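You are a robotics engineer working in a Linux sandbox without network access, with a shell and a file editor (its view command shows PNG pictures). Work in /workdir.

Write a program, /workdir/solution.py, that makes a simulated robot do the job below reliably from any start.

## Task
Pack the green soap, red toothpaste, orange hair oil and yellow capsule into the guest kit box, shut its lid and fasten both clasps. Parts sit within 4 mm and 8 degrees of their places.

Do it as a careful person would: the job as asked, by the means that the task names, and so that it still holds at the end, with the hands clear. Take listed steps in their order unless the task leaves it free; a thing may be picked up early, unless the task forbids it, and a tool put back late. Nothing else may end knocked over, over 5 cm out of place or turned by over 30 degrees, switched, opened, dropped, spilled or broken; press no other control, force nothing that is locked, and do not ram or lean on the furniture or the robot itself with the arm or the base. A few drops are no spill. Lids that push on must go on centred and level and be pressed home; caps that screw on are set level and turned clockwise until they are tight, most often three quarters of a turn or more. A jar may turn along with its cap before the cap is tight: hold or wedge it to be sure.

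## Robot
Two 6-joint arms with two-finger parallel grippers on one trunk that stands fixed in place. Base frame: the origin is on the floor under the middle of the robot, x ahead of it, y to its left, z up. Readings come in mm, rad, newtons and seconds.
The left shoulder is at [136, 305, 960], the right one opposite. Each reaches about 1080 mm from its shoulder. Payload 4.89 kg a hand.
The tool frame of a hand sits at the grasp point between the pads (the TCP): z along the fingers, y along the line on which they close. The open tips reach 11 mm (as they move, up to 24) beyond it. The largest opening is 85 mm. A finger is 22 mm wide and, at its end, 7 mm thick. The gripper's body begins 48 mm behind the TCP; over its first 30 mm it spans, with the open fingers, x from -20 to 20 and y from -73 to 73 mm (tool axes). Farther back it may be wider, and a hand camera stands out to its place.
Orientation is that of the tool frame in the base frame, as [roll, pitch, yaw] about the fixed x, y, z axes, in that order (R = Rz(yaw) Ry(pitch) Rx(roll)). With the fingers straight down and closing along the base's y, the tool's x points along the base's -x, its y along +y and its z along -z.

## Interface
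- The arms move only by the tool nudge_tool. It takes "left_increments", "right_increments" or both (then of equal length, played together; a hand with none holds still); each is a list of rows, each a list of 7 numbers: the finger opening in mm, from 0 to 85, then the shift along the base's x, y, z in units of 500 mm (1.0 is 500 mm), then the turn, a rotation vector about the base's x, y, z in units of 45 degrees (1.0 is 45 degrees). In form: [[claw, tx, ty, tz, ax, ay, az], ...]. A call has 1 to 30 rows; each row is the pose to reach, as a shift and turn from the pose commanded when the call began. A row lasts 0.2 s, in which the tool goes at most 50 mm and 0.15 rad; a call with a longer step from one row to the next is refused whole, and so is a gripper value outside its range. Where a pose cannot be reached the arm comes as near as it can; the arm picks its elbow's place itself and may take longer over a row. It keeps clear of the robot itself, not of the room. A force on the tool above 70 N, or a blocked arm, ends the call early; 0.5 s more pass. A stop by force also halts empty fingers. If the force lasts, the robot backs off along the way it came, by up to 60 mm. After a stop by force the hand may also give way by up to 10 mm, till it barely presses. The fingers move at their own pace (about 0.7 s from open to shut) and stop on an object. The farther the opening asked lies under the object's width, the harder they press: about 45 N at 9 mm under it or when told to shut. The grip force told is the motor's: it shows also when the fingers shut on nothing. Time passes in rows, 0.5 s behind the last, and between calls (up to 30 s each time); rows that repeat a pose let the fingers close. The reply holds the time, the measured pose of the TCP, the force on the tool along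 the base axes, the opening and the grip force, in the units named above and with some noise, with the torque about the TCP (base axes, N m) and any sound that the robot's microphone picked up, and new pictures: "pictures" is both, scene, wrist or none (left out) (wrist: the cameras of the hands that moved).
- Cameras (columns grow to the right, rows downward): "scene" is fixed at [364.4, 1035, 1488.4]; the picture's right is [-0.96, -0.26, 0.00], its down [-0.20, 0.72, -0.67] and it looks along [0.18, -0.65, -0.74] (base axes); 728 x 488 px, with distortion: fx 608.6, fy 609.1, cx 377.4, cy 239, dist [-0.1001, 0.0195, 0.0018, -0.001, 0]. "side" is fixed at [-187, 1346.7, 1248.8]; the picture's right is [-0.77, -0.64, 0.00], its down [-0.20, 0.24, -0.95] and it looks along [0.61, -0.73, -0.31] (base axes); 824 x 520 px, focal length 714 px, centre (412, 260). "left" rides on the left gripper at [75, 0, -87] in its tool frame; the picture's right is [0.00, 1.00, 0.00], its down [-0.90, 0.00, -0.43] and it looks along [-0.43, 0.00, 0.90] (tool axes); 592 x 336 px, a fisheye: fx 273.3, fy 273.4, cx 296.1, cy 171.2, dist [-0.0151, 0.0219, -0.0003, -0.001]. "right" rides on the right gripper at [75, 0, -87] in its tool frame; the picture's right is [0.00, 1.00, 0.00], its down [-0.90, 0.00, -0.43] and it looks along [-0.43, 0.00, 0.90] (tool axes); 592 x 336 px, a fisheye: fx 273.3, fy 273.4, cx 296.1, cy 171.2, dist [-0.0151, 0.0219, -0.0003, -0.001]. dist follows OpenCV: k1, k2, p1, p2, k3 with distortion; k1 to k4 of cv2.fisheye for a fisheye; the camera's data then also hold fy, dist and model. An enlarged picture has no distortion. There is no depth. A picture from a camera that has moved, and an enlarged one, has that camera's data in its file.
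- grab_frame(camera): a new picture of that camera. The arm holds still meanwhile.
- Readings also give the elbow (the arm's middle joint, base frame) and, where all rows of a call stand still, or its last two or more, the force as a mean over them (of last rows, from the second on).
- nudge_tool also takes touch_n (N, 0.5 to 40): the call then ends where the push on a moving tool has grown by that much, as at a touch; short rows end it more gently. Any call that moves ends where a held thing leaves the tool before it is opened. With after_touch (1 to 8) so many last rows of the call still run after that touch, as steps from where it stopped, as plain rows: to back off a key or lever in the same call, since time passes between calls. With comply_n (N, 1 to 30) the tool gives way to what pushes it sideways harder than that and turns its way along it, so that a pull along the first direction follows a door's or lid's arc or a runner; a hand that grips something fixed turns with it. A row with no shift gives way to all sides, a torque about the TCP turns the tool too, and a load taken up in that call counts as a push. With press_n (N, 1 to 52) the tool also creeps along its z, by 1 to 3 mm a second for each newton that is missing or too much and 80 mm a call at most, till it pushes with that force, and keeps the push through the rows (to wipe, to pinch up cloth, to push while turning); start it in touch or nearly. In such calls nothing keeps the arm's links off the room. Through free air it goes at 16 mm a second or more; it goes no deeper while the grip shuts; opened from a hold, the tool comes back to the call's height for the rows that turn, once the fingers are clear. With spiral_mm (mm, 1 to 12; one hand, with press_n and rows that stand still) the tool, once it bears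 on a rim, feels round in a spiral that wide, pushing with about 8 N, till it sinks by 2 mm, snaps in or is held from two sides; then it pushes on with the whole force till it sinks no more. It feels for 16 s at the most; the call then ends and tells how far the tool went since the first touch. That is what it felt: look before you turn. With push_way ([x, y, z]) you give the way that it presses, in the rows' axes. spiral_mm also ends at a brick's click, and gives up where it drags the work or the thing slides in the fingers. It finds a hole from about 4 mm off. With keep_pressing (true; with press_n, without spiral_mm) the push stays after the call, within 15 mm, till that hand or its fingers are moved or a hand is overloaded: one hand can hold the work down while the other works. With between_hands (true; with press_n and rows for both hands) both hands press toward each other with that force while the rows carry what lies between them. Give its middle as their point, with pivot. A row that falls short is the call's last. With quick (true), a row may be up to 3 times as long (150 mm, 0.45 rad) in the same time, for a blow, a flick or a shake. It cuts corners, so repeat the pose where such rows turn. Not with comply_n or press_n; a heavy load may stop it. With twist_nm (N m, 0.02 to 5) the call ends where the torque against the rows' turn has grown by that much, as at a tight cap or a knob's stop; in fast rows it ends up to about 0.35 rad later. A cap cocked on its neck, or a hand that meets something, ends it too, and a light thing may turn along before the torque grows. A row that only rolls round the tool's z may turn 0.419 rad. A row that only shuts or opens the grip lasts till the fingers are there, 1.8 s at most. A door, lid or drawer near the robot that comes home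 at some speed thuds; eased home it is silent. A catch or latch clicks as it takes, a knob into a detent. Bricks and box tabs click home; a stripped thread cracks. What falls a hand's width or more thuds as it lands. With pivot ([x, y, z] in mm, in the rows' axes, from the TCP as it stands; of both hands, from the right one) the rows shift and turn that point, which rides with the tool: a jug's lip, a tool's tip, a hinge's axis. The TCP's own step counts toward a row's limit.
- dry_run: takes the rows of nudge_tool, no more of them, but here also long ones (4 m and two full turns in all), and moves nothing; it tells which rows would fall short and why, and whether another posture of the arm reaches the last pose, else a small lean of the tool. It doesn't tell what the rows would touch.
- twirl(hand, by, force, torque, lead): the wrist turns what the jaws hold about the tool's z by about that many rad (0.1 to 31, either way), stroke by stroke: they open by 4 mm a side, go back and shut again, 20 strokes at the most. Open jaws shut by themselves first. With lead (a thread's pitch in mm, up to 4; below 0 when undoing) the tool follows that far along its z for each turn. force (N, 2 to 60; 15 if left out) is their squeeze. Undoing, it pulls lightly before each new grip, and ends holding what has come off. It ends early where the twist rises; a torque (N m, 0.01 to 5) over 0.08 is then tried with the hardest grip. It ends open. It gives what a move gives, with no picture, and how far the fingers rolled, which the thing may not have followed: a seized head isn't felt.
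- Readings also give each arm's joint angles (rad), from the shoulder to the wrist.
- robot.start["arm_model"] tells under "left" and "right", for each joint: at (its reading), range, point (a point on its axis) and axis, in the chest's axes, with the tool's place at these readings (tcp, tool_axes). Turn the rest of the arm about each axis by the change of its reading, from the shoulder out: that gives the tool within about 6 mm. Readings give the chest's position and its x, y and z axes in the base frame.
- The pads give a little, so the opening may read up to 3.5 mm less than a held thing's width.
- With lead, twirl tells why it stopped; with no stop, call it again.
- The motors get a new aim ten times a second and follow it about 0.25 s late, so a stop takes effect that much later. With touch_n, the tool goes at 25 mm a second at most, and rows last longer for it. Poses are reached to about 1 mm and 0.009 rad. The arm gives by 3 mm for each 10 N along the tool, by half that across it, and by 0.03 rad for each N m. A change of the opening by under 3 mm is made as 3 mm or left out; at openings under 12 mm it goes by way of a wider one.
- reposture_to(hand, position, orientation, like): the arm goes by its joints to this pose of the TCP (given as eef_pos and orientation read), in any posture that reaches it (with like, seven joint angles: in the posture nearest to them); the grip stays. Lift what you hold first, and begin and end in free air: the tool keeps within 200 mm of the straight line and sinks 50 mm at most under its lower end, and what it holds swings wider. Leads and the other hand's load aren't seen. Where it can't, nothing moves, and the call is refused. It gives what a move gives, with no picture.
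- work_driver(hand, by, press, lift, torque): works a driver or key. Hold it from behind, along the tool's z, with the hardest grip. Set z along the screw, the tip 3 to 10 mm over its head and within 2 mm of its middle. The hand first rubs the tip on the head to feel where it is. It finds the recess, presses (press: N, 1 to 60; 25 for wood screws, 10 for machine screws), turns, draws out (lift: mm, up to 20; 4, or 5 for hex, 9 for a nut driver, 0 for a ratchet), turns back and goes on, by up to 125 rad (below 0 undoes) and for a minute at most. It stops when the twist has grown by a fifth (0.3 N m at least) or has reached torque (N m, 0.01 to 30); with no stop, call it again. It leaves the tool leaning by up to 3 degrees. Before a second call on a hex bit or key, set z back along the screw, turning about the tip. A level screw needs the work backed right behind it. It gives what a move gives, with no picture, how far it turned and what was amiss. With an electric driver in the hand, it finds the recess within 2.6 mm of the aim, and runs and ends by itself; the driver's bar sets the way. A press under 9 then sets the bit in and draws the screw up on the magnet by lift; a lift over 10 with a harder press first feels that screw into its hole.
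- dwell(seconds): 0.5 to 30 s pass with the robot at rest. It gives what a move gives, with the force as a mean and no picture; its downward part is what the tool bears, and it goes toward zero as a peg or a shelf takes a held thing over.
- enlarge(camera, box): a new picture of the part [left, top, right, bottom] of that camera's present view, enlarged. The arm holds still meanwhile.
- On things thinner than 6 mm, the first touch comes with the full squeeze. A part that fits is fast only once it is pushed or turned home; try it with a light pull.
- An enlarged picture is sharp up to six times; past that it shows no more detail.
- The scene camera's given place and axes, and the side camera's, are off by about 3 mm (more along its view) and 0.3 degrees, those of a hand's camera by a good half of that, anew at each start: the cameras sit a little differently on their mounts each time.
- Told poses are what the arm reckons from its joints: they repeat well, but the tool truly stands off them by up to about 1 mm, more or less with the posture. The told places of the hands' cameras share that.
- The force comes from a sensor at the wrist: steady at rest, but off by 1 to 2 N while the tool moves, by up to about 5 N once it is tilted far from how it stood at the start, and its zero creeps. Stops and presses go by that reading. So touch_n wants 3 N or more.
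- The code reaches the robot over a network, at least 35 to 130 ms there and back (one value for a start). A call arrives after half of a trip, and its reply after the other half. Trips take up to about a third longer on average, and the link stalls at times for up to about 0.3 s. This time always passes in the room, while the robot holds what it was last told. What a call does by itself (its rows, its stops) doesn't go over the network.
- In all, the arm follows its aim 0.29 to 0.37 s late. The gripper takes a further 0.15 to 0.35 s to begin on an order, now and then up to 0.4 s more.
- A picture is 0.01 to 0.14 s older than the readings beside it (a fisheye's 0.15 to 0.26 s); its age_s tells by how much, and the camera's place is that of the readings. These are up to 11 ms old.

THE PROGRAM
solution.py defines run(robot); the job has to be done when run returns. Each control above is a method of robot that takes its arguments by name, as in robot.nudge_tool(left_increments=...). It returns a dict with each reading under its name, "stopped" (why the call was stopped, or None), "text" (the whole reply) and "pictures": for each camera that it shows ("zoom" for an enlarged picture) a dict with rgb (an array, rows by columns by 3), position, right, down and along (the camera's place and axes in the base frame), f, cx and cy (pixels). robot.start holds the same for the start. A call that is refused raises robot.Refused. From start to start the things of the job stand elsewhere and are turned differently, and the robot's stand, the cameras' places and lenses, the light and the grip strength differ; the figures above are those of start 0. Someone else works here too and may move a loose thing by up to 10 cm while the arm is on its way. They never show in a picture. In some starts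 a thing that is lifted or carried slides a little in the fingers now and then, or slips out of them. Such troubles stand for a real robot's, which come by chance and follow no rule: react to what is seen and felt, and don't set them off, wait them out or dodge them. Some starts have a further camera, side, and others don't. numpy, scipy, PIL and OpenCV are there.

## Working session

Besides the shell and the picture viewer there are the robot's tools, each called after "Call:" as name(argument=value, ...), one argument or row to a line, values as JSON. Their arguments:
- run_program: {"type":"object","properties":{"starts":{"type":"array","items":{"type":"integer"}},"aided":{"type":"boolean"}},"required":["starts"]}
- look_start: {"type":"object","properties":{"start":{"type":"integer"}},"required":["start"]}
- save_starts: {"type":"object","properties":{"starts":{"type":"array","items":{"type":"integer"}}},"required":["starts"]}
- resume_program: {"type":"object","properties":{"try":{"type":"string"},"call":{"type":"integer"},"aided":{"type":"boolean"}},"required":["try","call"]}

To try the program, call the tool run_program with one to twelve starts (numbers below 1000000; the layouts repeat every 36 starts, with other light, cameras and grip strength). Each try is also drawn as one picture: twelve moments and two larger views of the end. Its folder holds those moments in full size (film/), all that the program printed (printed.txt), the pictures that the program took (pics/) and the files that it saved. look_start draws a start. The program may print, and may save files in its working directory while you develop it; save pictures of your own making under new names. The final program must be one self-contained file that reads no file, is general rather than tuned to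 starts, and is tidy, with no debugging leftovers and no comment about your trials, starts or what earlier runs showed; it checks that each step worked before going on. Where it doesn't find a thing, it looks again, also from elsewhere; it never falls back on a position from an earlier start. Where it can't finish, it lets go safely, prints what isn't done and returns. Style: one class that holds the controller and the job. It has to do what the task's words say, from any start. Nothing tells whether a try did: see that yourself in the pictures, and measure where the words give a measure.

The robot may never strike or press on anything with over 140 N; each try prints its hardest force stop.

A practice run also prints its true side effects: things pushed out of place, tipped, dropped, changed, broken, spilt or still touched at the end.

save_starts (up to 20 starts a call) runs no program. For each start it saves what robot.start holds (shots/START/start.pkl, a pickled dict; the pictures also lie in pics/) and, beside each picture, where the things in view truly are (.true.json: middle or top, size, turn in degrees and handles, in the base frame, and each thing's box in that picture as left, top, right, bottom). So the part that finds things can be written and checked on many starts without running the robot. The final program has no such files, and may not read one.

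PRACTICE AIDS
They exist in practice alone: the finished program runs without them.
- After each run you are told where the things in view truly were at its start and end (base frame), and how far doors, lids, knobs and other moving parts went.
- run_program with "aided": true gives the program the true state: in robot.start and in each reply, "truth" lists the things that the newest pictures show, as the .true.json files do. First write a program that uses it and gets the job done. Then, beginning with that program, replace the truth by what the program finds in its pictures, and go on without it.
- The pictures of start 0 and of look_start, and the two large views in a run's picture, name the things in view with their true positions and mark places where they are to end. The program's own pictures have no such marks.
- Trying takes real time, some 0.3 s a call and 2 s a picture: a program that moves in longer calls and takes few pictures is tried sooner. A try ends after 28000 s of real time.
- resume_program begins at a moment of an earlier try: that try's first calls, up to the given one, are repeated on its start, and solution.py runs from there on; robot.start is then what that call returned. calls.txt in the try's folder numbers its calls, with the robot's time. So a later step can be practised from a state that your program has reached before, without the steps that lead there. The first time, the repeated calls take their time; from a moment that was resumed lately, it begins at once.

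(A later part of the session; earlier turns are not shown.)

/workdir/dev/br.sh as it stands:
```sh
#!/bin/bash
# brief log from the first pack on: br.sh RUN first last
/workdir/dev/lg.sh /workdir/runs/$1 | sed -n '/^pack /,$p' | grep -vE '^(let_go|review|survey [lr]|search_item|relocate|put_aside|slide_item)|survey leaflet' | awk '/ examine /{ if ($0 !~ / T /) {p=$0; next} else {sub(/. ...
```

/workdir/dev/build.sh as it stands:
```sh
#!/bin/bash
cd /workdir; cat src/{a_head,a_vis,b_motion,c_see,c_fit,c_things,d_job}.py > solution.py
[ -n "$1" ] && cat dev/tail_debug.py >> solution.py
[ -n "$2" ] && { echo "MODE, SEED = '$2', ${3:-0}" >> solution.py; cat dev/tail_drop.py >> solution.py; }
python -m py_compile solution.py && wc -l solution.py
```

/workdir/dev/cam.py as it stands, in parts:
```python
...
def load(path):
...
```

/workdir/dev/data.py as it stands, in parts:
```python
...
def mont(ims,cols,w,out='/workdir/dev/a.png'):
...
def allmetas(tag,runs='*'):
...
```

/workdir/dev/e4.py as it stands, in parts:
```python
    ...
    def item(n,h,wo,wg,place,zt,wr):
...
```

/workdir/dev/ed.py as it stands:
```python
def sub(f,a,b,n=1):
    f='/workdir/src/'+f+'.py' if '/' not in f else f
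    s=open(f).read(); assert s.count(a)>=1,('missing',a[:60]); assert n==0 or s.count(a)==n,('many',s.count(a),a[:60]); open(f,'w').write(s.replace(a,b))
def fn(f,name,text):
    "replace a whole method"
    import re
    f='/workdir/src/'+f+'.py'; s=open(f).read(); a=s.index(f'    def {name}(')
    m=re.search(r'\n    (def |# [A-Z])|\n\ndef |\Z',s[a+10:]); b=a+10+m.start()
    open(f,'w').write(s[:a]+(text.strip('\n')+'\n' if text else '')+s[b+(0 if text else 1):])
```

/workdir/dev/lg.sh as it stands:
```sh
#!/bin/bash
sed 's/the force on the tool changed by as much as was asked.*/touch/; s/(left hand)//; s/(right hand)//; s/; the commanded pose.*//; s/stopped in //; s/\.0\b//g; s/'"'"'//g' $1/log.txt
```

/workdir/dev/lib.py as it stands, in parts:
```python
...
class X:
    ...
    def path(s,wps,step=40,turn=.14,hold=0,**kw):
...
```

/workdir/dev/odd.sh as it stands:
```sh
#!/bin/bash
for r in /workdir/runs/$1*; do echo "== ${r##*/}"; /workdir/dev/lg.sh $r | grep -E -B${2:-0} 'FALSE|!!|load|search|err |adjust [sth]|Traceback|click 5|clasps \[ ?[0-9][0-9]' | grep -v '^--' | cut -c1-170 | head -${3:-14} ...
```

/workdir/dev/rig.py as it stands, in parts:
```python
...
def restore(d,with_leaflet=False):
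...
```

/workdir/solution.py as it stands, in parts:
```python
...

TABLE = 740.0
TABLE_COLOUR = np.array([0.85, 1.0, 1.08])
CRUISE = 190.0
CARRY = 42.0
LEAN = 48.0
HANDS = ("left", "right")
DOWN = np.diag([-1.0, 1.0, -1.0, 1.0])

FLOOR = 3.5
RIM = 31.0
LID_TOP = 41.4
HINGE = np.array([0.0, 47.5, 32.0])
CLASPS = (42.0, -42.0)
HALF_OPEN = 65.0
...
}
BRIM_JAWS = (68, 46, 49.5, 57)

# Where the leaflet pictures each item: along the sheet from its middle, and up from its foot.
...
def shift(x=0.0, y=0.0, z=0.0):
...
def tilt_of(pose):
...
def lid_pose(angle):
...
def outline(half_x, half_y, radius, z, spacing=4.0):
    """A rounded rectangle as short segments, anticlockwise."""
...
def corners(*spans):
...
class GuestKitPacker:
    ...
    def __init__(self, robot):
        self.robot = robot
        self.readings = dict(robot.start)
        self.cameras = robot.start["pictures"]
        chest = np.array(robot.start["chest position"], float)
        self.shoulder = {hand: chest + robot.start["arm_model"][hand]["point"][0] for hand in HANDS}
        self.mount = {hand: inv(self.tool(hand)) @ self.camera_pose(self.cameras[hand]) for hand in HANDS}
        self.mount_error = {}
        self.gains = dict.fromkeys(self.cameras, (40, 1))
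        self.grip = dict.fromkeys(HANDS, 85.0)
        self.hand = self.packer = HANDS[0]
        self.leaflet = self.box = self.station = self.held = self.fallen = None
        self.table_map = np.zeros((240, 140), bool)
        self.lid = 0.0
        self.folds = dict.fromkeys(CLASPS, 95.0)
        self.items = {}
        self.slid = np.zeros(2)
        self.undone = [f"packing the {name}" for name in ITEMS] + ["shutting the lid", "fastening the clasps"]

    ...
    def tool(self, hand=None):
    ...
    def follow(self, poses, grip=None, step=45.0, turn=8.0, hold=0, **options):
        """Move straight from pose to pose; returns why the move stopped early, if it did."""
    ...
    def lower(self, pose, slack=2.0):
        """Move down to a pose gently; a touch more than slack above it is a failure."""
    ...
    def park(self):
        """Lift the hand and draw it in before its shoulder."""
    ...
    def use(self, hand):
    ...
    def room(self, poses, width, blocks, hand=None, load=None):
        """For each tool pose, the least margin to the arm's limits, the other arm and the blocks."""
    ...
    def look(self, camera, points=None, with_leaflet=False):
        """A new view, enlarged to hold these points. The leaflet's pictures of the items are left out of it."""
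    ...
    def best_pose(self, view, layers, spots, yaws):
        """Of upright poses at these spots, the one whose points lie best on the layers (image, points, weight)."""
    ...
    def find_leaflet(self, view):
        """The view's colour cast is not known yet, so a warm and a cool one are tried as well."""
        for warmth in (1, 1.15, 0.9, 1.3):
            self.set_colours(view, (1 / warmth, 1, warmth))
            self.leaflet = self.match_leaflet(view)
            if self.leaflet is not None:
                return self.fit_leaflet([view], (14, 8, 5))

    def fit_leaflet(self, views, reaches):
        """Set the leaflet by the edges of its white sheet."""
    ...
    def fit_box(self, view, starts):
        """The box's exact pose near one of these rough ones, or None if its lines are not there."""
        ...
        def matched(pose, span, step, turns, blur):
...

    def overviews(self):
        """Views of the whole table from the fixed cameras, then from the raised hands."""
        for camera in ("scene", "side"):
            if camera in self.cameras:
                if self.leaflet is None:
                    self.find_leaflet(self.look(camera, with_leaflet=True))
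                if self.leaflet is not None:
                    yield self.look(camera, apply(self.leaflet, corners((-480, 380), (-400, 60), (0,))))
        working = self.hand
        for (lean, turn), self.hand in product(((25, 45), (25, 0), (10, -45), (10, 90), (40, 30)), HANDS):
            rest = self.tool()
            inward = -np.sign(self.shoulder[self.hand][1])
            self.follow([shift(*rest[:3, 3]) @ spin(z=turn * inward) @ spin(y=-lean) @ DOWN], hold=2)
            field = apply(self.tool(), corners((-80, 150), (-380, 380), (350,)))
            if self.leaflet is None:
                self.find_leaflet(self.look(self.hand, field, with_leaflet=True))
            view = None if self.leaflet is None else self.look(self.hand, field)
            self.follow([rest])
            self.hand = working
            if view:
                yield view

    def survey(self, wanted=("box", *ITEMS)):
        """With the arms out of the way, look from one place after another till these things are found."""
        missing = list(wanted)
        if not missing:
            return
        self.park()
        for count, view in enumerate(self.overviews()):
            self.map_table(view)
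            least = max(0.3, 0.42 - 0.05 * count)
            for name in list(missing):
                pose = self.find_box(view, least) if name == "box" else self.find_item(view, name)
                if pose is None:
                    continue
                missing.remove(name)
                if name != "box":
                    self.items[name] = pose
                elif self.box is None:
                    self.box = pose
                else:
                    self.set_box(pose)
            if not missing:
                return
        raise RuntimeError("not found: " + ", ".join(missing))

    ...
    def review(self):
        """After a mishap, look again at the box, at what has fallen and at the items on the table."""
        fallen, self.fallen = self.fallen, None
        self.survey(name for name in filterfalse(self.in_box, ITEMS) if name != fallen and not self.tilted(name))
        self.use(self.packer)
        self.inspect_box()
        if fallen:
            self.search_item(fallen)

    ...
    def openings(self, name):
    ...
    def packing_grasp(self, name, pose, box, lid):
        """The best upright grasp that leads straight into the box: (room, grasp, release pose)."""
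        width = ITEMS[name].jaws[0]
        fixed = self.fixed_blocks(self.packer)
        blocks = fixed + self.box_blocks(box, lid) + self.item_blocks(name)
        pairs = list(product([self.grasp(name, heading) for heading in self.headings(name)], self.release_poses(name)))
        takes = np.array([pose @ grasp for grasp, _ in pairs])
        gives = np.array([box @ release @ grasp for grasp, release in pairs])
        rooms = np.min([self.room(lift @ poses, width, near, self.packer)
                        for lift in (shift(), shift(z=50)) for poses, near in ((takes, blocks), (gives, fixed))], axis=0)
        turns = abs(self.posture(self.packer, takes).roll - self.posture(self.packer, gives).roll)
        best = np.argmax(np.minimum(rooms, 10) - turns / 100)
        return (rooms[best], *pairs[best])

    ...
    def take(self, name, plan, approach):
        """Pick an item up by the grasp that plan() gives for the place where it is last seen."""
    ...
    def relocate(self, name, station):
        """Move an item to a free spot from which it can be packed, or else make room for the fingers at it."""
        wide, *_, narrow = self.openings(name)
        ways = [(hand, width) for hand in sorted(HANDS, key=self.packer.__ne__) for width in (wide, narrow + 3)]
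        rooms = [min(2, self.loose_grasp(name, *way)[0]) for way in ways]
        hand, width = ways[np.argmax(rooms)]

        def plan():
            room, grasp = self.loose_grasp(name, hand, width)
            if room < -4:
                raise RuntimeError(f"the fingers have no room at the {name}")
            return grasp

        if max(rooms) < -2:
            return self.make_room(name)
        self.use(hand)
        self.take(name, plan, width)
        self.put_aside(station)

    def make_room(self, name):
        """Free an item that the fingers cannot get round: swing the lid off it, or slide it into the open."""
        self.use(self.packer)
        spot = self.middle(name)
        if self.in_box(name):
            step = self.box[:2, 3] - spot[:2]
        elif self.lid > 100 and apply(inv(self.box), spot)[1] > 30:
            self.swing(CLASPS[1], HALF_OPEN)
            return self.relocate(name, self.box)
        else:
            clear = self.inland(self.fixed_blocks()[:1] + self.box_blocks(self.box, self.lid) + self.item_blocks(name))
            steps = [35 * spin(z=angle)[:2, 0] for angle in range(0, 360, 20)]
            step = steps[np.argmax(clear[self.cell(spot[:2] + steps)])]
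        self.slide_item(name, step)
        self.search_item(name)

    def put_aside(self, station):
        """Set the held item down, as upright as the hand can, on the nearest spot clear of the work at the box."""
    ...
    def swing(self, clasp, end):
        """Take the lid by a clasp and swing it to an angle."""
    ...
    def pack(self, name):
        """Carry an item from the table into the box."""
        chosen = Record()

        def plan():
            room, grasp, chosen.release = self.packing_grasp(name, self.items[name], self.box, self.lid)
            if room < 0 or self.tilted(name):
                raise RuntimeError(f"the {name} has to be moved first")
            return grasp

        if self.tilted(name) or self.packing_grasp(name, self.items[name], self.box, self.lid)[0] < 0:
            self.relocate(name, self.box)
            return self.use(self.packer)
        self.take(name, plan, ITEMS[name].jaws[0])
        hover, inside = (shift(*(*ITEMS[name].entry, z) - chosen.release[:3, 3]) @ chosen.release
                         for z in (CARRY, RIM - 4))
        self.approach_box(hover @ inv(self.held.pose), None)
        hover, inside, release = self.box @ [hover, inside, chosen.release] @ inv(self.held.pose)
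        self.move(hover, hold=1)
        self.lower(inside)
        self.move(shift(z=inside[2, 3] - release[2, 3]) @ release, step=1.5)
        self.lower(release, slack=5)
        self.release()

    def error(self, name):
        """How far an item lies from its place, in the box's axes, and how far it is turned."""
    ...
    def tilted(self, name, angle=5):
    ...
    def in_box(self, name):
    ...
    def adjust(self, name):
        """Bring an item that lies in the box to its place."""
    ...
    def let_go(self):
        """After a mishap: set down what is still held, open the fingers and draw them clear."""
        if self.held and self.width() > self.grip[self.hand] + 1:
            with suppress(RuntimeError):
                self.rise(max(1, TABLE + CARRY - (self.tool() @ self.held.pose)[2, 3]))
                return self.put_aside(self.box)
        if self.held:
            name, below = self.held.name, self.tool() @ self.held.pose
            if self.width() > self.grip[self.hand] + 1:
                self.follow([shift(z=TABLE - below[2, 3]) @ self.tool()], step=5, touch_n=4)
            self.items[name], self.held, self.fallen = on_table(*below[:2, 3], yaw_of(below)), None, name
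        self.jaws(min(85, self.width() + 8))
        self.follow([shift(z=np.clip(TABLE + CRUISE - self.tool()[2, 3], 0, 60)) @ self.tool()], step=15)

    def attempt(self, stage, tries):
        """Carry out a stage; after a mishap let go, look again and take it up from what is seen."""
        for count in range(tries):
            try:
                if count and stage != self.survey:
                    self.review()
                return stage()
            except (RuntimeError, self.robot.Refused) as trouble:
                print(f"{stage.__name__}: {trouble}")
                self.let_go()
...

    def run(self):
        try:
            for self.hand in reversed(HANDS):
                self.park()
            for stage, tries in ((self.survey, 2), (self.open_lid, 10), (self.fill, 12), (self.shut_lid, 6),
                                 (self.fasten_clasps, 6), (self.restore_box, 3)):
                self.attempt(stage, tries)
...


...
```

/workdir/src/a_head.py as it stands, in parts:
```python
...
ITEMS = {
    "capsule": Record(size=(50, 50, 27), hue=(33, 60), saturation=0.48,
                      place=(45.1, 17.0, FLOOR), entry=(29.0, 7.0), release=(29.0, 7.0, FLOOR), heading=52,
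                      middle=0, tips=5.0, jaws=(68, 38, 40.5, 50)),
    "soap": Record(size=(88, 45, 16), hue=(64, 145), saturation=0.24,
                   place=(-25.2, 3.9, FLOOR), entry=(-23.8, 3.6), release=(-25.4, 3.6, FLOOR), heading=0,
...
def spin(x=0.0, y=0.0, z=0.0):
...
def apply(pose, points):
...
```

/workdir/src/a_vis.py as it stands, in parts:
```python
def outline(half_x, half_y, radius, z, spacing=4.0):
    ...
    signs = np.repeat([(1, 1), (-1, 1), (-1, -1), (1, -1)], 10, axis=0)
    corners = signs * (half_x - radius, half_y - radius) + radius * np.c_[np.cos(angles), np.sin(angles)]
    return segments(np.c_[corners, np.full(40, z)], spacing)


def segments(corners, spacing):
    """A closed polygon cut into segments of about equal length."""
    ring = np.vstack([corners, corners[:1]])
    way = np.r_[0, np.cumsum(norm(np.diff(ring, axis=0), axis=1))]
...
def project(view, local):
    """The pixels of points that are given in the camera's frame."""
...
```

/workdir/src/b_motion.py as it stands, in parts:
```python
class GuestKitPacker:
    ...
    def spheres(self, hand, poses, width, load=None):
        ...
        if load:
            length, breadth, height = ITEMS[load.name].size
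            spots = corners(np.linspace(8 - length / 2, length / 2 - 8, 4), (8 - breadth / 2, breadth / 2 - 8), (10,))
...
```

```bash
cd /workdir; ls runs/026_start738428; rm -rf /tmp/src_026; cp -r src /tmp/src_026; cat > dev/fin.py <<'EOF'
"stdin: start bx by byaw  paste x y yaw  soap x y yaw  capsule x y  bottle x y yaw (from the run's reply)"
import sys,numpy as np
for l in sys.stdin:
    v=list(map(float,l.split())); a=np.radians(v[3]); R=np.array([[np.cos(a),np.sin(a)],[-np.sin(a),np.cos(a)]]); o=[]
    for i,pl,per in ((4,(-8,-31.4),180),(7,(-25.2,3.9),180),(10,(45.1,17),0),(12,(-17.5,-4),360)):
        e=R@(np.array(v[i:i+2])-v[1:3])-(0,1.5)-pl; o.append(f'{np.hypot(*e):.1f}'+(f'/{(v[i+2]-v[3]+per/2)%per-per/2:.0f}' if per else ''))
    print(int(v[0]),*o)
EOF
python dev/fin.py <<'EOF'
738428 694 -37 42 708 -66 -138 672 -51 -138 715 6 683 -51 42
304953 777 358 40 790 330 -140 755 346 -140 800 401 765 344 40
878650 667 155 -98 639 167 -99 675 179 -99 678 108 666 173 -98
426563 621 49 9 618 18 9 596 50 -171 662 74 604 44 8
941636 590 8 -137 575 35 43 611 23 -137 569 -35 600 22 -136
818064 508 450 -16 492 423 -16 485 461 -16 557 455 491 452 -16
876385 710 43 107 741 44 107 713 17 -72 678 81 717 28 108
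772742 682 122 24 687 91 -156 657 116 25 716 158 668 112 25
628851 629 99 -33 606 79 -32 611 116 -32 677 91 614 105 -32
37805 675 134 153 697 157 -27 695 119 153 627 138 692 129 153
552858 344 -443 -68 313 -446 -68 340 -418 112 378 -477 335 -428 -68
918943 506 -556 10 504 -588 10 481 -555 -170 548 -530 490 -563 10
EOF
dev/odd.sh 026 0 10
```

```text
calls.txt
film
film.png
log.txt
meta.pkl
pics
printed.txt
solution.py
738428 1.4/0 1.2/0 0.9 0.5/0
304953 0.1/0 0.8/0 0.4 0.9/0
878650 0.5/-1 0.9/-1 1.1 1.0/0
426563 0.3/0 0.8/0 0.7 0.2/-1
941636 0.6/0 2.1/0 1.4 1.1/1
818064 0.5/0 1.2/0 0.7 0.7/0
876385 0.1/0 0.9/1 1.2 1.1/1
772742 0.5/0 0.7/1 0.8 1.1/1
628851 0.7/1 1.3/1 1.1 1.8/1
37805 1.3/0 1.3/0 0.6 0.8/0
552858 0.8/0 0.6/0 0.9 0.3/0
918943 1.4/0 0.8/0 0.8 1.7/0
== 026_start304953
     195 err [ 0.2 -0.1 -3.5] F [0.3 0.  1.2] w 27.2 row 2 : touch
     196.3 err [ 0.2 -0.1 -3.6] F [0.4 0.3 0.5] w 27.2 row 2 : touch
     197.5 err [-0.2 -0.1 -3.7] F [0.2 0.1 1.6] w 27.2 row 2 : touch
== 026_start37805
     193.3 err [ 0.2 -0.3 -0.4] F [ 0.1 -0.3  0.8] w 45.1 row 5 : touch
     278.9 err [0.2 0.7 1.8] F [-1.4  0.5 -0.9] w 30
     347.7 err [ 1.2 -0.2  0.9] F [-0.2 -0.7  0.5] w 85.1
== 026_start426563
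  #8 see_item FALSE
  #27 see_item FALSE
     238.6 err [ 0.2  0.8 -1.6] F [-0.5 -0.3  0.2] w 12.9
== 026_start552858
     350.7 err [-0.8  0.3 -7.1] F [-2.   2.7 22.4] w 68.3
== 026_start628851
     232.3 err [-0.4  0.7 -1.3] F [-1.7  0.4  3.8] w 12.8
== 026_start738428
== 026_start772742
     92.7 err [-0.4  0.4 -0.7] F [ 0.1 -0.1  0.2] w 41.3 row 5 : touch
== 026_start818064
     158.8 err [ 0.7 -0.1 -0.9] F [0.3 0.  0.7] w 44.8 row 5 : touch
== 026_start876385
     130.2 err [ 0.1  0.6 -0.7] F [0.1 0.3 1.2] w 41.1 row 5 : touch
  #20 load [-0.2  0.6  0.4 -4.  -0.  -0.4] 0.79
     174.8 err [-0.8  0.2 -4.9] F [ 0.1 -0.2  1.2] w 43.6 row 5 : touch
     176 err [-0.   0.2 -5. ] F [0.1 0.1 1.1] w 43.6 row 2 : touch
     177.3 err [-0.3  0.1 -5.1] F [-0.3 -0.5  1.1] w 43.6 row 3 : touch
  !! pack the hand met something on its way down # 20
     185.2 err [-0.5 -0.4 -5.6] F [ 0.1 -0.4  1.2] w 43.6 row 11 : touch
     186.4 err [-0.   0.3 -5.4] F [-1.  -0.4  0.8] w 43.6 row 3 : touch
     222.3 err [-0.4  0.6 -4.6] F [-0.2  0.1  0.9] w 43.6 row 5 : touch
     223.5 err [ 0.1  0.1 -4.7] F [-0.4  0.3  0.9] w 43.6 row 2 : touch
== 026_start878650
     123.1 err [-0.4 -0.  -1.4] F [0.3 0.3 0.1] w 44.9 row 5 : touch
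== 026_start918943
== 026_start941636
  #15 see_item FALSE
     124.8 err [ 0.2  0.6 -1.1] F [-0.1 -0.5  1.4] w 41.2 row 5 : touch
```

```bash
cd /workdir; dev/lg.sh runs/026_start738428 | cut -c1-120 | grep -v '^ ' | tr '\n' ';'; echo; dev/br.sh 026_start876385 5 30 | grep -v ' err '; cd dev; python sh.py 4 400 '026_start426563#8,27' '026_start941636#15' '026_start876385#20'
```

```text
survey l t 5;relocate hair oil l t 25;put_aside l t 44;slide_box l t 54;swing 42 65 l t 71;swing -42 124 l t 100;pack capsule l t 124;adjust capsule l t 159;pack soap l t 174;pack toothpaste l t 214;pack hair oil l t 243;swing -42 65 l t 270;swing 42 0 l t 293;fasten 42 l t 320;fasten -42 l t 342;slide_box l t 368;
 #18 box [705.4 42.4] 108 lid 123 c[0.4 0.4 0. 0. ]
pack soap l t 151
 #20 load [-0.2 0.6 0.4 -4. -0. -0.4] 0.79
 !! pack the hand met something on its way down # 20
 #22 box [705.5 43.1] 108 lid 124
pack soap l t 200
 #25 box [705.4 42.6] 108 lid 123.5 s[-0.5 -0.6 0. 0.3]
pack toothpaste l t 230
 #29 box [706. 42.9] 108 lid 123.5 t[-0. -0.6 0. 0.2]
pack hair oil l t 260
 #33 box [705.4 43. ] 108 lid 123.5 h[0.6 -0.6 0. 1. ]
swing -42 65 l t 293
 #35 box [703.9 43.5] 108 lid 65
swing 42 0 l t 321
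 #37 box [703.5 43.1] 108 lid 0
fasten 42 l t 340
 click 63 4
```

View /workdir/dev/a.png

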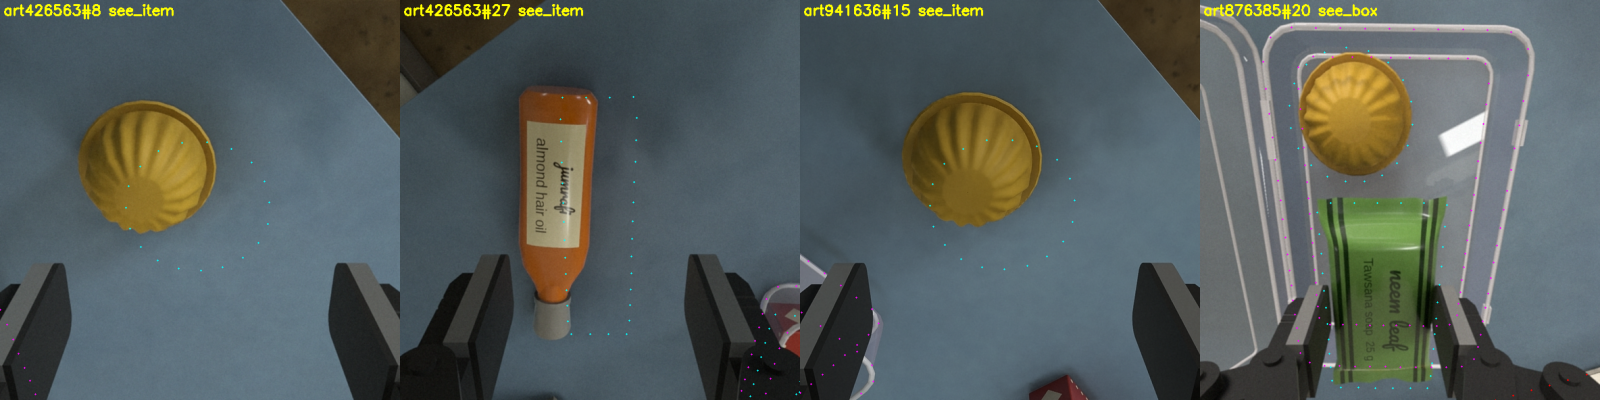

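```bash
cd /workdir; ls runs/002_start1/pics runs/004_start0/pics | head -30; python - <<'EOF'
import sys; sys.path.insert(0,'/workdir/dev')
from rig import *
best=None
for d in allmetas('calibrate','026*'):
    P,v=restore(d,True)
    q=project(v,apply(inv(v.pose)@P.leaflet@spin(x=60),np.array([(-215,315,0),(215,315,0),(215,0,0),(-215,0,0)],float))).astype(np.float32)
    H=cv2.getPerspectiveTransform(q,np.float32([(0,0),(1290,0),(1290,945),(0,945)]))
    m=cv2.warpPerspective(v.free,H,(1290,945)).mean()
    if best is None or m>best[0]: best=m,cv2.warpPerspective(d['pic']['rgb'],H,(1290,945))
print(best[0]); mont([best[1]],1,1000)
EOF
```

```text
runs/002_start1/pics:
000_left.json
000_left.png
000_right.json
000_right.png
000_scene.json
000_scene.png
000_side.json
000_side.png

runs/004_start0/pics:
000_left.json
000_left.png
000_right.json
000_right.png
000_scene.json
000_scene.png
000_side.json
000_side.png
001_zoom.json
001_zoom.png
002_zoom.json
002_zoom.png
003_zoom.json
003_zoom.png
004_zoom.json
004_zoom.png
005_zoom.json
005_zoom.png
006_zoom.json
0.5270595955867273
```

View /workdir/dev/a.png

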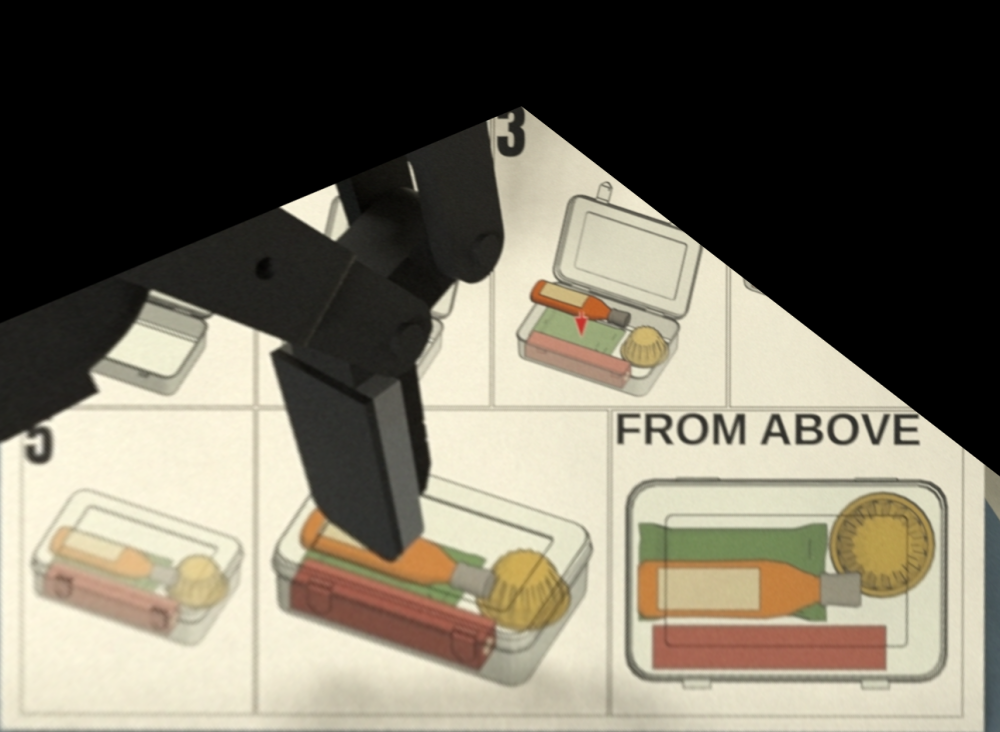

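```bash
cd /workdir; ls shots/3 shots/3/pics start0/pics; python - <<'EOF'
import json,glob
f=glob.glob('/workdir/shots/3/**/*scene.true.json',recursive=True)[0]; d=json.load(open(f))
print(type(d), d.keys() if isinstance(d,dict) else '')
for t in (d if isinstance(d,list) else d.get('things',d)): print(json.dumps(t)[:330])
EOF
```

```text
shots/3:
pics
start.pkl

shots/3/pics:
000_left.json
000_left.png
000_left.true.json
000_right.json
000_right.png
000_right.true.json
000_scene.json
000_scene.png
000_scene.true.json
000_side.json
000_side.png
000_side.true.json

start0/pics:
000_left.json
000_left.png
000_right.json
000_right.png
000_scene.json
000_scene.png
000_side.json
000_side.png
<class 'dict'> dict_keys(['time_s', 'things'])
{"name": "guest kit box", "centre": [626.0, 99.0, 756.0], "size": [147.0, 94.0, 32.0], "yaw": -33.0, "tilt": 0, "foot_top_z": [740.0, 771.0], "box": [346, 279, 443, 367]}
{"name": "red toothpaste carton", "centre": [773.0, 254.0, 749.0], "size": [110.0, 21.0, 19.0], "yaw": -99.0, "tilt": 0, "foot_top_z": [740.0, 759.0], "box": [303, 229, 361, 260]}
{"name": "green wrapped soap", "centre": [939.0, 193.0, 748.0], "size": [88.0, 45.0, 16.0], "yaw": -15.0, "tilt": 0, "foot_top_z": [740.0, 756.0], "box": [363, 175, 402, 208]}
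{"name": "yellow coffee capsule", "centre": [807.0, 9.0, 753.0], "size": [50.0, 50.0, 27.0], "yaw": 3.0, "tilt": 0, "foot_top_z": [740.0, 767.0], "box": [449, 243, 475, 267]}
{"name": "orange hair oil bottle", "centre": [554.0, -128.0, 748.0], "size": [105.0, 27.0, 17.0], "yaw": 149.0, "tilt": 0, "foot_top_z": [740.0, 757.0], "box": [503, 363, 552, 417]}
{"name": "guest box lid", "centre": [626.0, 100.0, 780.0], "handles": [[601.0, 61.0, 776.0]], "moves": "turns", "axis": [-0.84, 0.54, 0.0], "pivot": [652.0, 140.0, 772.0], "now": -0.0, "shut_open": [0.0, 170.0], "box": [345, 275, 444, 360]}
{"name": "leaflet", "centre": [889.0, -132.0, 873.0], "size": [420.0, 193.0, 265.0], "yaw": -135.0, "tilt": 0, "foot_top_z": [740.0, 1005.0], "box": [437, 60, 700, 339]}
```

View /workdir/start0/pics/000_scene.png

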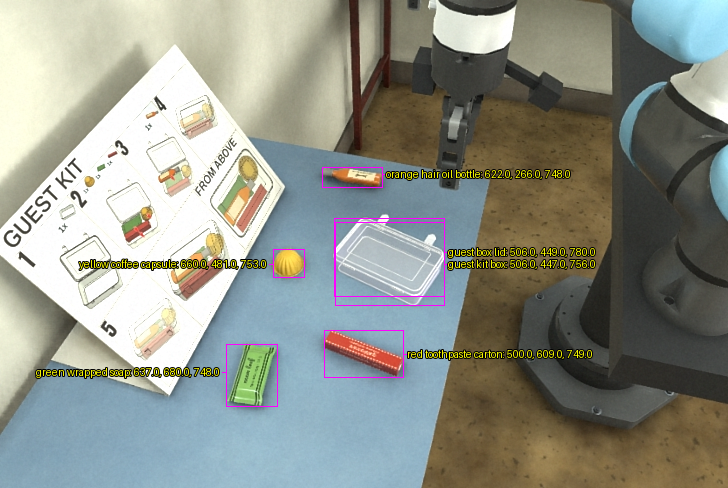

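```bash
cd /workdir; cat > /tmp/e.py <<'EOF'
import sys; sys.path.insert(0,'dev')
from ed import *
sub('d_job','self.lower(release, slack=5)','self.lower(release, slack=7.5)')
EOF
python /tmp/e.py; dev/build.sh; awk 'length>120{print FILENAME":"FNR": "$0}' src/{a_head,a_vis,b_motion,c_see,c_fit,c_things,d_job}.py; python -m pyflakes solution.py 2>&1 | head; python -m pycodestyle --max-line-length=120 solution.py 2>&1 | head -3; cat dev/fake.py
```

```text
1560 solution.py
src/c_see.py:81:         lines = [outline(length / 2 + 1, breadth / 2 + 1, 24 if name == "capsule" else 1, z)[:, 0] for z in (2, height - 2)]
src/c_things.py:85:         return self.best_pose(view, [(image, body, 1), (image, apply(lid_pose(self.lid), lid), 1 if self.lid < 1 else 0.3)],
src/c_things.py:133:         pose = self.fit_box(view, [self.box] + [matched(near, 6, 1.5, np.arange(-3, 4), 1) for near in (self.box, rough)])
src/c_things.py:217:         """The best fit of an item near one of these rough poses: its pose and the share of its outline that is there."""
src/c_things.py:254:         poses = [shift(*spot[:2], TABLE) @ spin(*sideways * lean) @ spin(z=heading + turn) @ shift(back, 0, height) @ DOWN
src/d_job.py:58:         return [shift(*item.release) @ spin(z=item.heading + flip) for flip in ((0,) if name == "hair oil" else (0, 180))]
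src/d_job.py:72:                         for lift in (shift(), shift(z=50)) for poses, near in ((takes, blocks), (gives, fixed))], axis=0)
src/d_job.py:154:         stages = [(0, opening) for opening in np.linspace(self.openings(name)[2], width, 3)] + [(20, width), (50, width)]
src/d_job.py:421:             askew = self.tilted(name, 5 if name == "capsule" or moves[name] > 3 else 35) or abs(self.error(name)[1]) > 30
python3.13: No module named pyflakes
python3.13: No module named pycodestyle
# kinematic fake robot: checks the planner on all layouts (vision stubbed). usage: fake.py [-j seed] [layouts]
from rig import *
from list import truth
import io,contextlib
args=sys.argv[1:]; seed=None
if args[:1]==['-j']: seed=int(args[1]); args=args[2:]
class Rob:
    class Refused(Exception): pass
    def __init__(s,k):
        s.start=pickle.load(open(f'/workdir/shots/{k}/start.pkl','rb')); s.T=truth(k); s.r={k:v for k,v in s.start.items() if k!='pictures'}; s.t=0; s.n=0
    def nudge_tool(s,**k):
        h='left' if 'left_increments' in k else 'right'; rows=np.array(k[h+'_increments']); row=rows[-1]
        d=np.diff(np.vstack([np.zeros(7),rows]),axis=0); assert norm(d[:,1:4],axis=1).max()*500<=50; Q=Rotation.from_rotvec(np.vstack([np.zeros(3),rows[:,4:]])*np.pi/4); assert (Q[1:]*Q[:-1].inv()).magnitude().max()<=.15
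        s.r[h+'_eef_pos']=np.array(s.r[h+'_eef_pos'])+row[1:4]*500
        s.r[h+'_orientation']=(Rotation.from_rotvec(row[4:]*np.pi/4)*Rotation.from_euler('xyz',s.r[h+'_orientation'])).as_euler('xyz')
        s.r[h+'_width']={7:12.9,11:12.9,**{i.jaws[1]:i.jaws[2] for i in ITEMS.values()}}.get(row[0],row[0]); s.r['text']='click'
        s.r['stopped']='touch' if k.get('touch_n') and norm(d[-1,1:4])*500<1.1 else None
        s.t+=.2*len(rows)+.5; s.n+=1
        return s.r
class P(GuestKitPacker):
    def survey(s,wanted=None):
        if s.box is not None: return
        T=s.robot.T; rng=np.random.default_rng(seed); J=lambda:np.eye(4) if seed is None else shift(*rng.normal(0,2.5,2))@spin(z=rng.normal(0,.7))
        s.box=tbox(T)@J(); s.items={k:titem(T,k)@J() for k in ITEMS}; s.items['capsule'][:3,:3]=np.eye(3)
        s.leaflet=(tleaf(T) if 'leaflet' in T else on_table(810,470,-90)@shift(y=-103))@J()
        y,x=np.mgrid[:240,:140]; l=apply(inv(s.leaflet),np.stack([x*10+5,y*10-1195,x*0],-1))
        s.table_map=(l[...,1]>-380)&(l[...,1]<200)&(l[...,0]<300)&(l[...,0]>-800)
    def calibrate(s):
        if s.hand in s.mount_error: return
        az=s.posture(s.hand,np.array([s.box@DOWN])).azimuth[0]
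        for t,h in ((0,230),(90,130),(-90,160)): s.look_from(s.box[:3,3],az+t,h)
        s.mount_error[s.hand]=np.eye(4)
    def see_item(s,n): return 0
    def see_box(s): return True
    def check_load(s): pass
    def inspect_box(s):
        s.look_from(apply(s.box,(0,50*(20<s.lid<100),0)))
        if s.in_box('toothpaste'): s.items['toothpaste'][2,3]=743.5
    def inspect_clasp(s,c): s.look_from(apply(s.box,(c,-52,25)),height=150,back=62)
    def relocate(s,n,st):
        a=s.items[n][:2,3]; super().relocate(n,st); s.ev.append(f'rel {n}/{s.hand[0]} {norm(s.items[n][:2,3]-a):.0f}'+' OPEN'*(s.lid>9))
    def slide_box(s,st):
        d=(st-s.box)[:2,3]
        if norm(d)>4: s.ev.append(f'slide {d.round()}')
        super().slide_box(st)
    def follow(s,poses,*a,**k):
        if s.held:
            L=np.array([s.tool(),*poses])@s.held.pose; h=L[:,2,3].max()-740; s.way+=norm(np.diff(L[:,:3,3],axis=0),axis=1).sum()
            if h>50: s.ev.append(f'HIGH {s.held.name} {h:.0f}')
            for n,p in s.items.items():
                if n!=s.held.name and not s.in_box(n) and (abs(apply(inv(p),L[:,:3,3])[:,:2])<np.array(ITEMS[n].size[:2])/2+12).all(1).any(): s.ev.append(f'{s.held.name} over {n}')
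        return super().follow(poses,*a,**k)
for k in map(int,args) if args else range(36):
    r=Rob(k); p=P(r); p.ev=[]; p.way=0; t=time.time(); o=io.StringIO()
    with contextlib.redirect_stdout(o): p.run()
    print(k,p.packer[0],', '.join(p.ev),f'| {r.t:.0f}s way {p.way:.0f} cpu {time.time()-t:.0f}',o.getvalue().replace('The guest kit is packed and fastened.','').strip()[:200])
```

```bash
cd /workdir; cat > /tmp/e.py <<'EOF'
import sys; sys.path.insert(0,'dev')
from ed import *
sub('c_see','''        lines = [outline(length / 2 + 1, breadth / 2 + 1, 24 if name == "capsule" else 1, z)[:, 0] for z in (2, height - 2)]
''','''        radius = 24 if name == "capsule" else 1
        lines = [outline(length / 2 + 1, breadth / 2 + 1, radius, z)[:, 0] for z in (2, height - 2)]
''')
sub('c_things','''        return self.best_pose(view, [(image, body, 1), (image, apply(lid_pose(self.lid), lid), 1 if self.lid < 1 else 0.3)],
                              spots, yaws)
''','''        layers = [(image, body, 1), (image, apply(lid_pose(self.lid), lid), 1 if self.lid < 1 else 0.3)]
        return self.best_pose(view, layers, spots, yaws)
''')
sub('c_things','''        pose = self.fit_box(view, [self.box] + [matched(near, 6, 1.5, np.arange(-3, 4), 1) for near in (self.box, rough)])
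''','''        starts = [matched(near, 6, 1.5, np.arange(-3, 4), 1) for near in (self.box, rough)]
        pose = self.fit_box(view, [self.box, *starts])
''')
sub('c_things','''The best fit of an item near one of these rough poses: its pose and the share of its outline that is there.''','''The best fit of an item near one of these rough poses, with the share of its outline that is there.''')
sub('c_things','''        poses = [shift(*spot[:2], TABLE) @ spin(*sideways * lean) @ spin(z=heading + turn) @ shift(back, 0, height) @ DOWN
''','''        above = shift(back, 0, height) @ DOWN
        poses = [shift(*spot[:2], TABLE) @ spin(*sideways * lean) @ spin(z=heading + turn) @ above
''')
sub('d_job','''        return [shift(*item.release) @ spin(z=item.heading + flip) for flip in ((0,) if name == "hair oil" else (0, 180))]
''','''        flips = (0,) if name == "hair oil" else (0, 180)
        return [shift(*item.release) @ spin(z=item.heading + flip) for flip in flips]
''')
sub('d_job','''        rooms = np.min([self.room(lift @ poses, width, near, self.packer)
                        for lift in (shift(), shift(z=50)) for poses, near in ((takes, blocks), (gives, fixed))], axis=0)
''','''        rooms = np.min([self.room(shift(z=z) @ poses, width, near, self.packer)
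                        for z in (0, 50) for poses, near in ((takes, blocks), (gives, fixed))], axis=0)
''')
sub('d_job','''        stages = [(0, opening) for opening in np.linspace(self.openings(name)[2], width, 3)] + [(20, width), (50, width)]
        rooms = np.min([self.room(shift(z=z) @ poses, opening, blocks, hand) for z, opening in stages]
                       + [[LEAN - tilt_of(pose @ DOWN) for pose in poses]], axis=0)
''','''        shut = self.openings(name)[2]
        stages = ((50, width), (20, width), (0, width), (0, (width + shut) / 2), (0, shut))
        rooms = np.min([self.room(shift(z=z) @ poses, opening, blocks, hand) for z, opening in stages], axis=0)
        rooms = np.minimum(rooms, [LEAN - tilt_of(pose @ DOWN) for pose in poses])
''')
sub('d_job','''            askew = self.tilted(name, 5 if name == "capsule" or moves[name] > 3 else 35) or abs(self.error(name)[1]) > 30
            (self.adjust if self.in_box(name) and not askew else self.pack)(name)
''','''            steep = self.tilted(name, 5 if name == "capsule" or moves[name] > 3 else 35)
            if self.in_box(name) and not steep and abs(self.error(name)[1]) < 30:
                self.adjust(name)
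            else:
                self.pack(name)
''')
fn('c_things','overviews','''
    def overview(self, camera, field=None):
        """A view of the table, or None as long as the leaflet that marks it has not been found."""
        if self.leaflet is None:
            self.find_leaflet(self.look(camera, field, with_leaflet=True))
        if self.leaflet is None:
            return None
        table = apply(self.leaflet, corners((-480, 380), (-400, 60), (0,)))
        return self.look(camera, table if field is None else field)

    def overview_from_hand(self, hand, lean, turn):
        """Point a resting hand's camera into the room for an overview."""
        working, self.hand = self.hand, hand
        rest = self.tool()
        inward = -np.sign(self.shoulder[hand][1])
        self.follow([shift(*rest[:3, 3]) @ spin(z=turn * inward) @ spin(y=-lean) @ DOWN], hold=2)
        view = self.overview(hand, apply(self.tool(), corners((-80, 150), (-380, 380), (350,))))
        self.follow([rest])
        self.hand = working
        return view

    def overviews(self):
        """Overviews from the fixed cameras, then from the hands."""
        for camera in ("scene", "side"):
            if camera in self.cameras:
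                yield self.overview(camera)
        for aim, hand in product(((25, 45), (25, 0), (10, -45), (10, 90), (40, 30)), HANDS):
            yield self.overview_from_hand(hand, *aim)
''')
sub('c_things','enumerate(self.overviews())','enumerate(filter(None, self.overviews()))')
sub('c_things','''            if self.leaflet is not None:
                return self.fit_leaflet([view], (14, 8, 5))''','''            if self.leaflet is not None:
                self.fit_leaflet([view], (14, 8, 5))
                break''')
sub('d_job','''            for self.hand in reversed(HANDS):
                self.park()
''','''            self.use(self.packer)
            self.park()
''')
sub('b_motion','self.hand = self.packer = HANDS[0]','self.packer, self.hand = HANDS')
sub('d_job','''            self.swing(CLASPS[1], HALF_OPEN)
            return self.relocate(name, self.box)
''','''            self.swing(CLASPS[1], HALF_OPEN)
            self.relocate(name, self.box)
            return
''')
sub('d_job','''        if max(rooms) < -2:
            return self.make_room(name)
        self.use(hand)
        self.take(name, plan, width)
        self.put_aside(station)
''','''        if max(rooms) < -2:
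            self.make_room(name)
        else:
            self.use(hand)
            self.take(name, plan, width)
            self.put_aside(station)
''')
sub('d_job','''            return self.use(self.packer)
''','''            self.use(self.packer)
            return
''')
sub('d_job','''                return self.put_aside(self.box)
''','''                self.put_aside(self.box)
                return
''')
sub('d_job','''                return stage()
''','''                stage()
                return
''')
sub('d_job','''            self.use(self.packer)
            self.park()
''','''            self.use(self.packer)
''')
sub('a_head','''TABLE = 740.0
TABLE_COLOUR = np.array([0.85, 1.0, 1.08])
CRUISE = 190.0
CARRY = 42.0
LEAN = 48.0
HANDS = ("left", "right")
DOWN = np.diag([-1.0, 1.0, -1.0, 1.0])

FLOOR = 3.5
''','''TABLE = 740.0
TABLE_COLOUR = np.array([0.85, 1.0, 1.08])

# The hands: their height over the table when they look, that of a load, and the most that they lean with one.
HANDS = ("left", "right")
DOWN = np.diag([-1.0, 1.0, -1.0, 1.0])
CRUISE = 190.0
CARRY = 42.0
LEAN = 48.0

# The box in its own frame: three heights, the hinge, the x of each clasp and two angles of the lid.
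FLOOR = 3.5
''')
sub('a_head','}\nBRIM_JAWS','}\n\n# The jaws for an overturned capsule, which is taken by its brim.\nBRIM_JAWS')
EOF
python /tmp/e.py; cat > dev/lint.py <<'EOF'
import ast,re,sys
s=open('/workdir/solution.py').read(); t=ast.parse(s)
for i,l in enumerate(s.split('\n'),1):
    if len(l)>120 or l!=l.rstrip(): print('line',i,len(l))
top={n.name for n in t.body if isinstance(n,ast.FunctionDef)}|{x.id for n in t.body if isinstance(n,ast.Assign) for x in n.targets}|{(a.asname or a.name) for n in t.body if isinstance(n,(ast.Import,ast.ImportFrom)) for a in n.names}
for n in top|{n.name for n in ast.walk(t) if isinstance(n,ast.FunctionDef)}:
    if len(re.findall(r'\b'+n+r'\b',s))<2: print('unused',n)
import builtins
for f in ast.walk(t):
    if isinstance(f,ast.FunctionDef):
        st={x.id for x in ast.walk(f) if isinstance(x,ast.Name) and isinstance(x.ctx,ast.Store)}|{a.arg for a in ast.walk(f) if isinstance(a,ast.arg)}
        ld={x.id for x in ast.walk(f) if isinstance(x,ast.Name) and isinstance(x.ctx,ast.Load)}
        if st-ld-{'_','self'}: print('unused in',f.name,st-ld-{'_','self'})
        if st&(top|set(dir(builtins))-{'_'}): print('shadow in',f.name,st&(top|set(dir(builtins))))
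for c in t.body:
    if isinstance(c,ast.ClassDef):
        for f in c.body:
            if isinstance(f,ast.FunctionDef):
                st={x.id for x in ast.walk(f) if isinstance(x,ast.Name) and isinstance(x.ctx,ast.Store)}|{a.arg for a in ast.walk(f) if isinstance(a,ast.arg)}|{g.name for g in ast.walk(f) if isinstance(g,(ast.FunctionDef,ast.ExceptHandler))}
                ld={x.id for x in ast.walk(f) if isinstance(x,ast.Name) and isinstance(x.ctx,ast.Load)}
                if ld-st-top-set(dir(builtins)): print('undefined',f.name,ld-st-top-set(dir(builtins)))
        m={f.name for f in c.body if isinstance(f,ast.FunctionDef)}
        A=[x for x in ast.walk(c) if isinstance(x,ast.Attribute) and getattr(x.value,'id','')=='self']
        print('undefined attrs',{x.attr for x in A}-m-{x.attr for x in A if isinstance(x.ctx,ast.Store)},'uncalled',m-{x.attr for x in A})
EOF
dev/build.sh; python dev/lint.py
```

```text
1584 solution.py
unused __init__
shadow in outline {'corners'}
shadow in segments {'corners'}
unused in spheres {'height'}
undefined attrs set() uncalled {'__init__', 'run'}
```

```bash
cd /workdir; cat > /tmp/e.py <<'EOF'
import sys; sys.path.insert(0,'dev')
from ed import *
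sub('a_vis','''    corners = signs * (half_x - radius, half_y - radius) + radius * np.c_[np.cos(angles), np.sin(angles)]
    return segments(np.c_[corners,''','''    polygon = signs * (half_x - radius, half_y - radius) + radius * np.c_[np.cos(angles), np.sin(angles)]
    return segments(np.c_[polygon,''')
sub('a_vis','def segments(corners, spacing)','def segments(polygon, spacing)')
sub('a_vis','np.vstack([corners, corners[:1]])','np.vstack([polygon, polygon[:1]])')
sub('b_motion','length, breadth, height = ITEMS[load.name].size','length, breadth, _ = ITEMS[load.name].size')
EOF
python /tmp/e.py; dev/build.sh; python dev/lint.py; dev/build.sh debug; python -c "
import random; random.seed(6); print([random.randrange(100,27000)*36+k for k in (4,8,9,10,11,12,13,14,15,16,17,18)])"; cd dev; (for j in 1 2; do OMP_NUM_THREADS=1 python fake.py -j $j > /tmp/fj$j.txt 2>&1; done) > /dev/null 2>&1 &
```

```text
1584 solution.py
unused __init__
undefined attrs set() uncalled {'run', '__init__'}
1653 solution.py
[939460, 680480, 98649, 575758, 902747, 312204, 47029, 4118, 175335, 785500, 695429, 558342]
```

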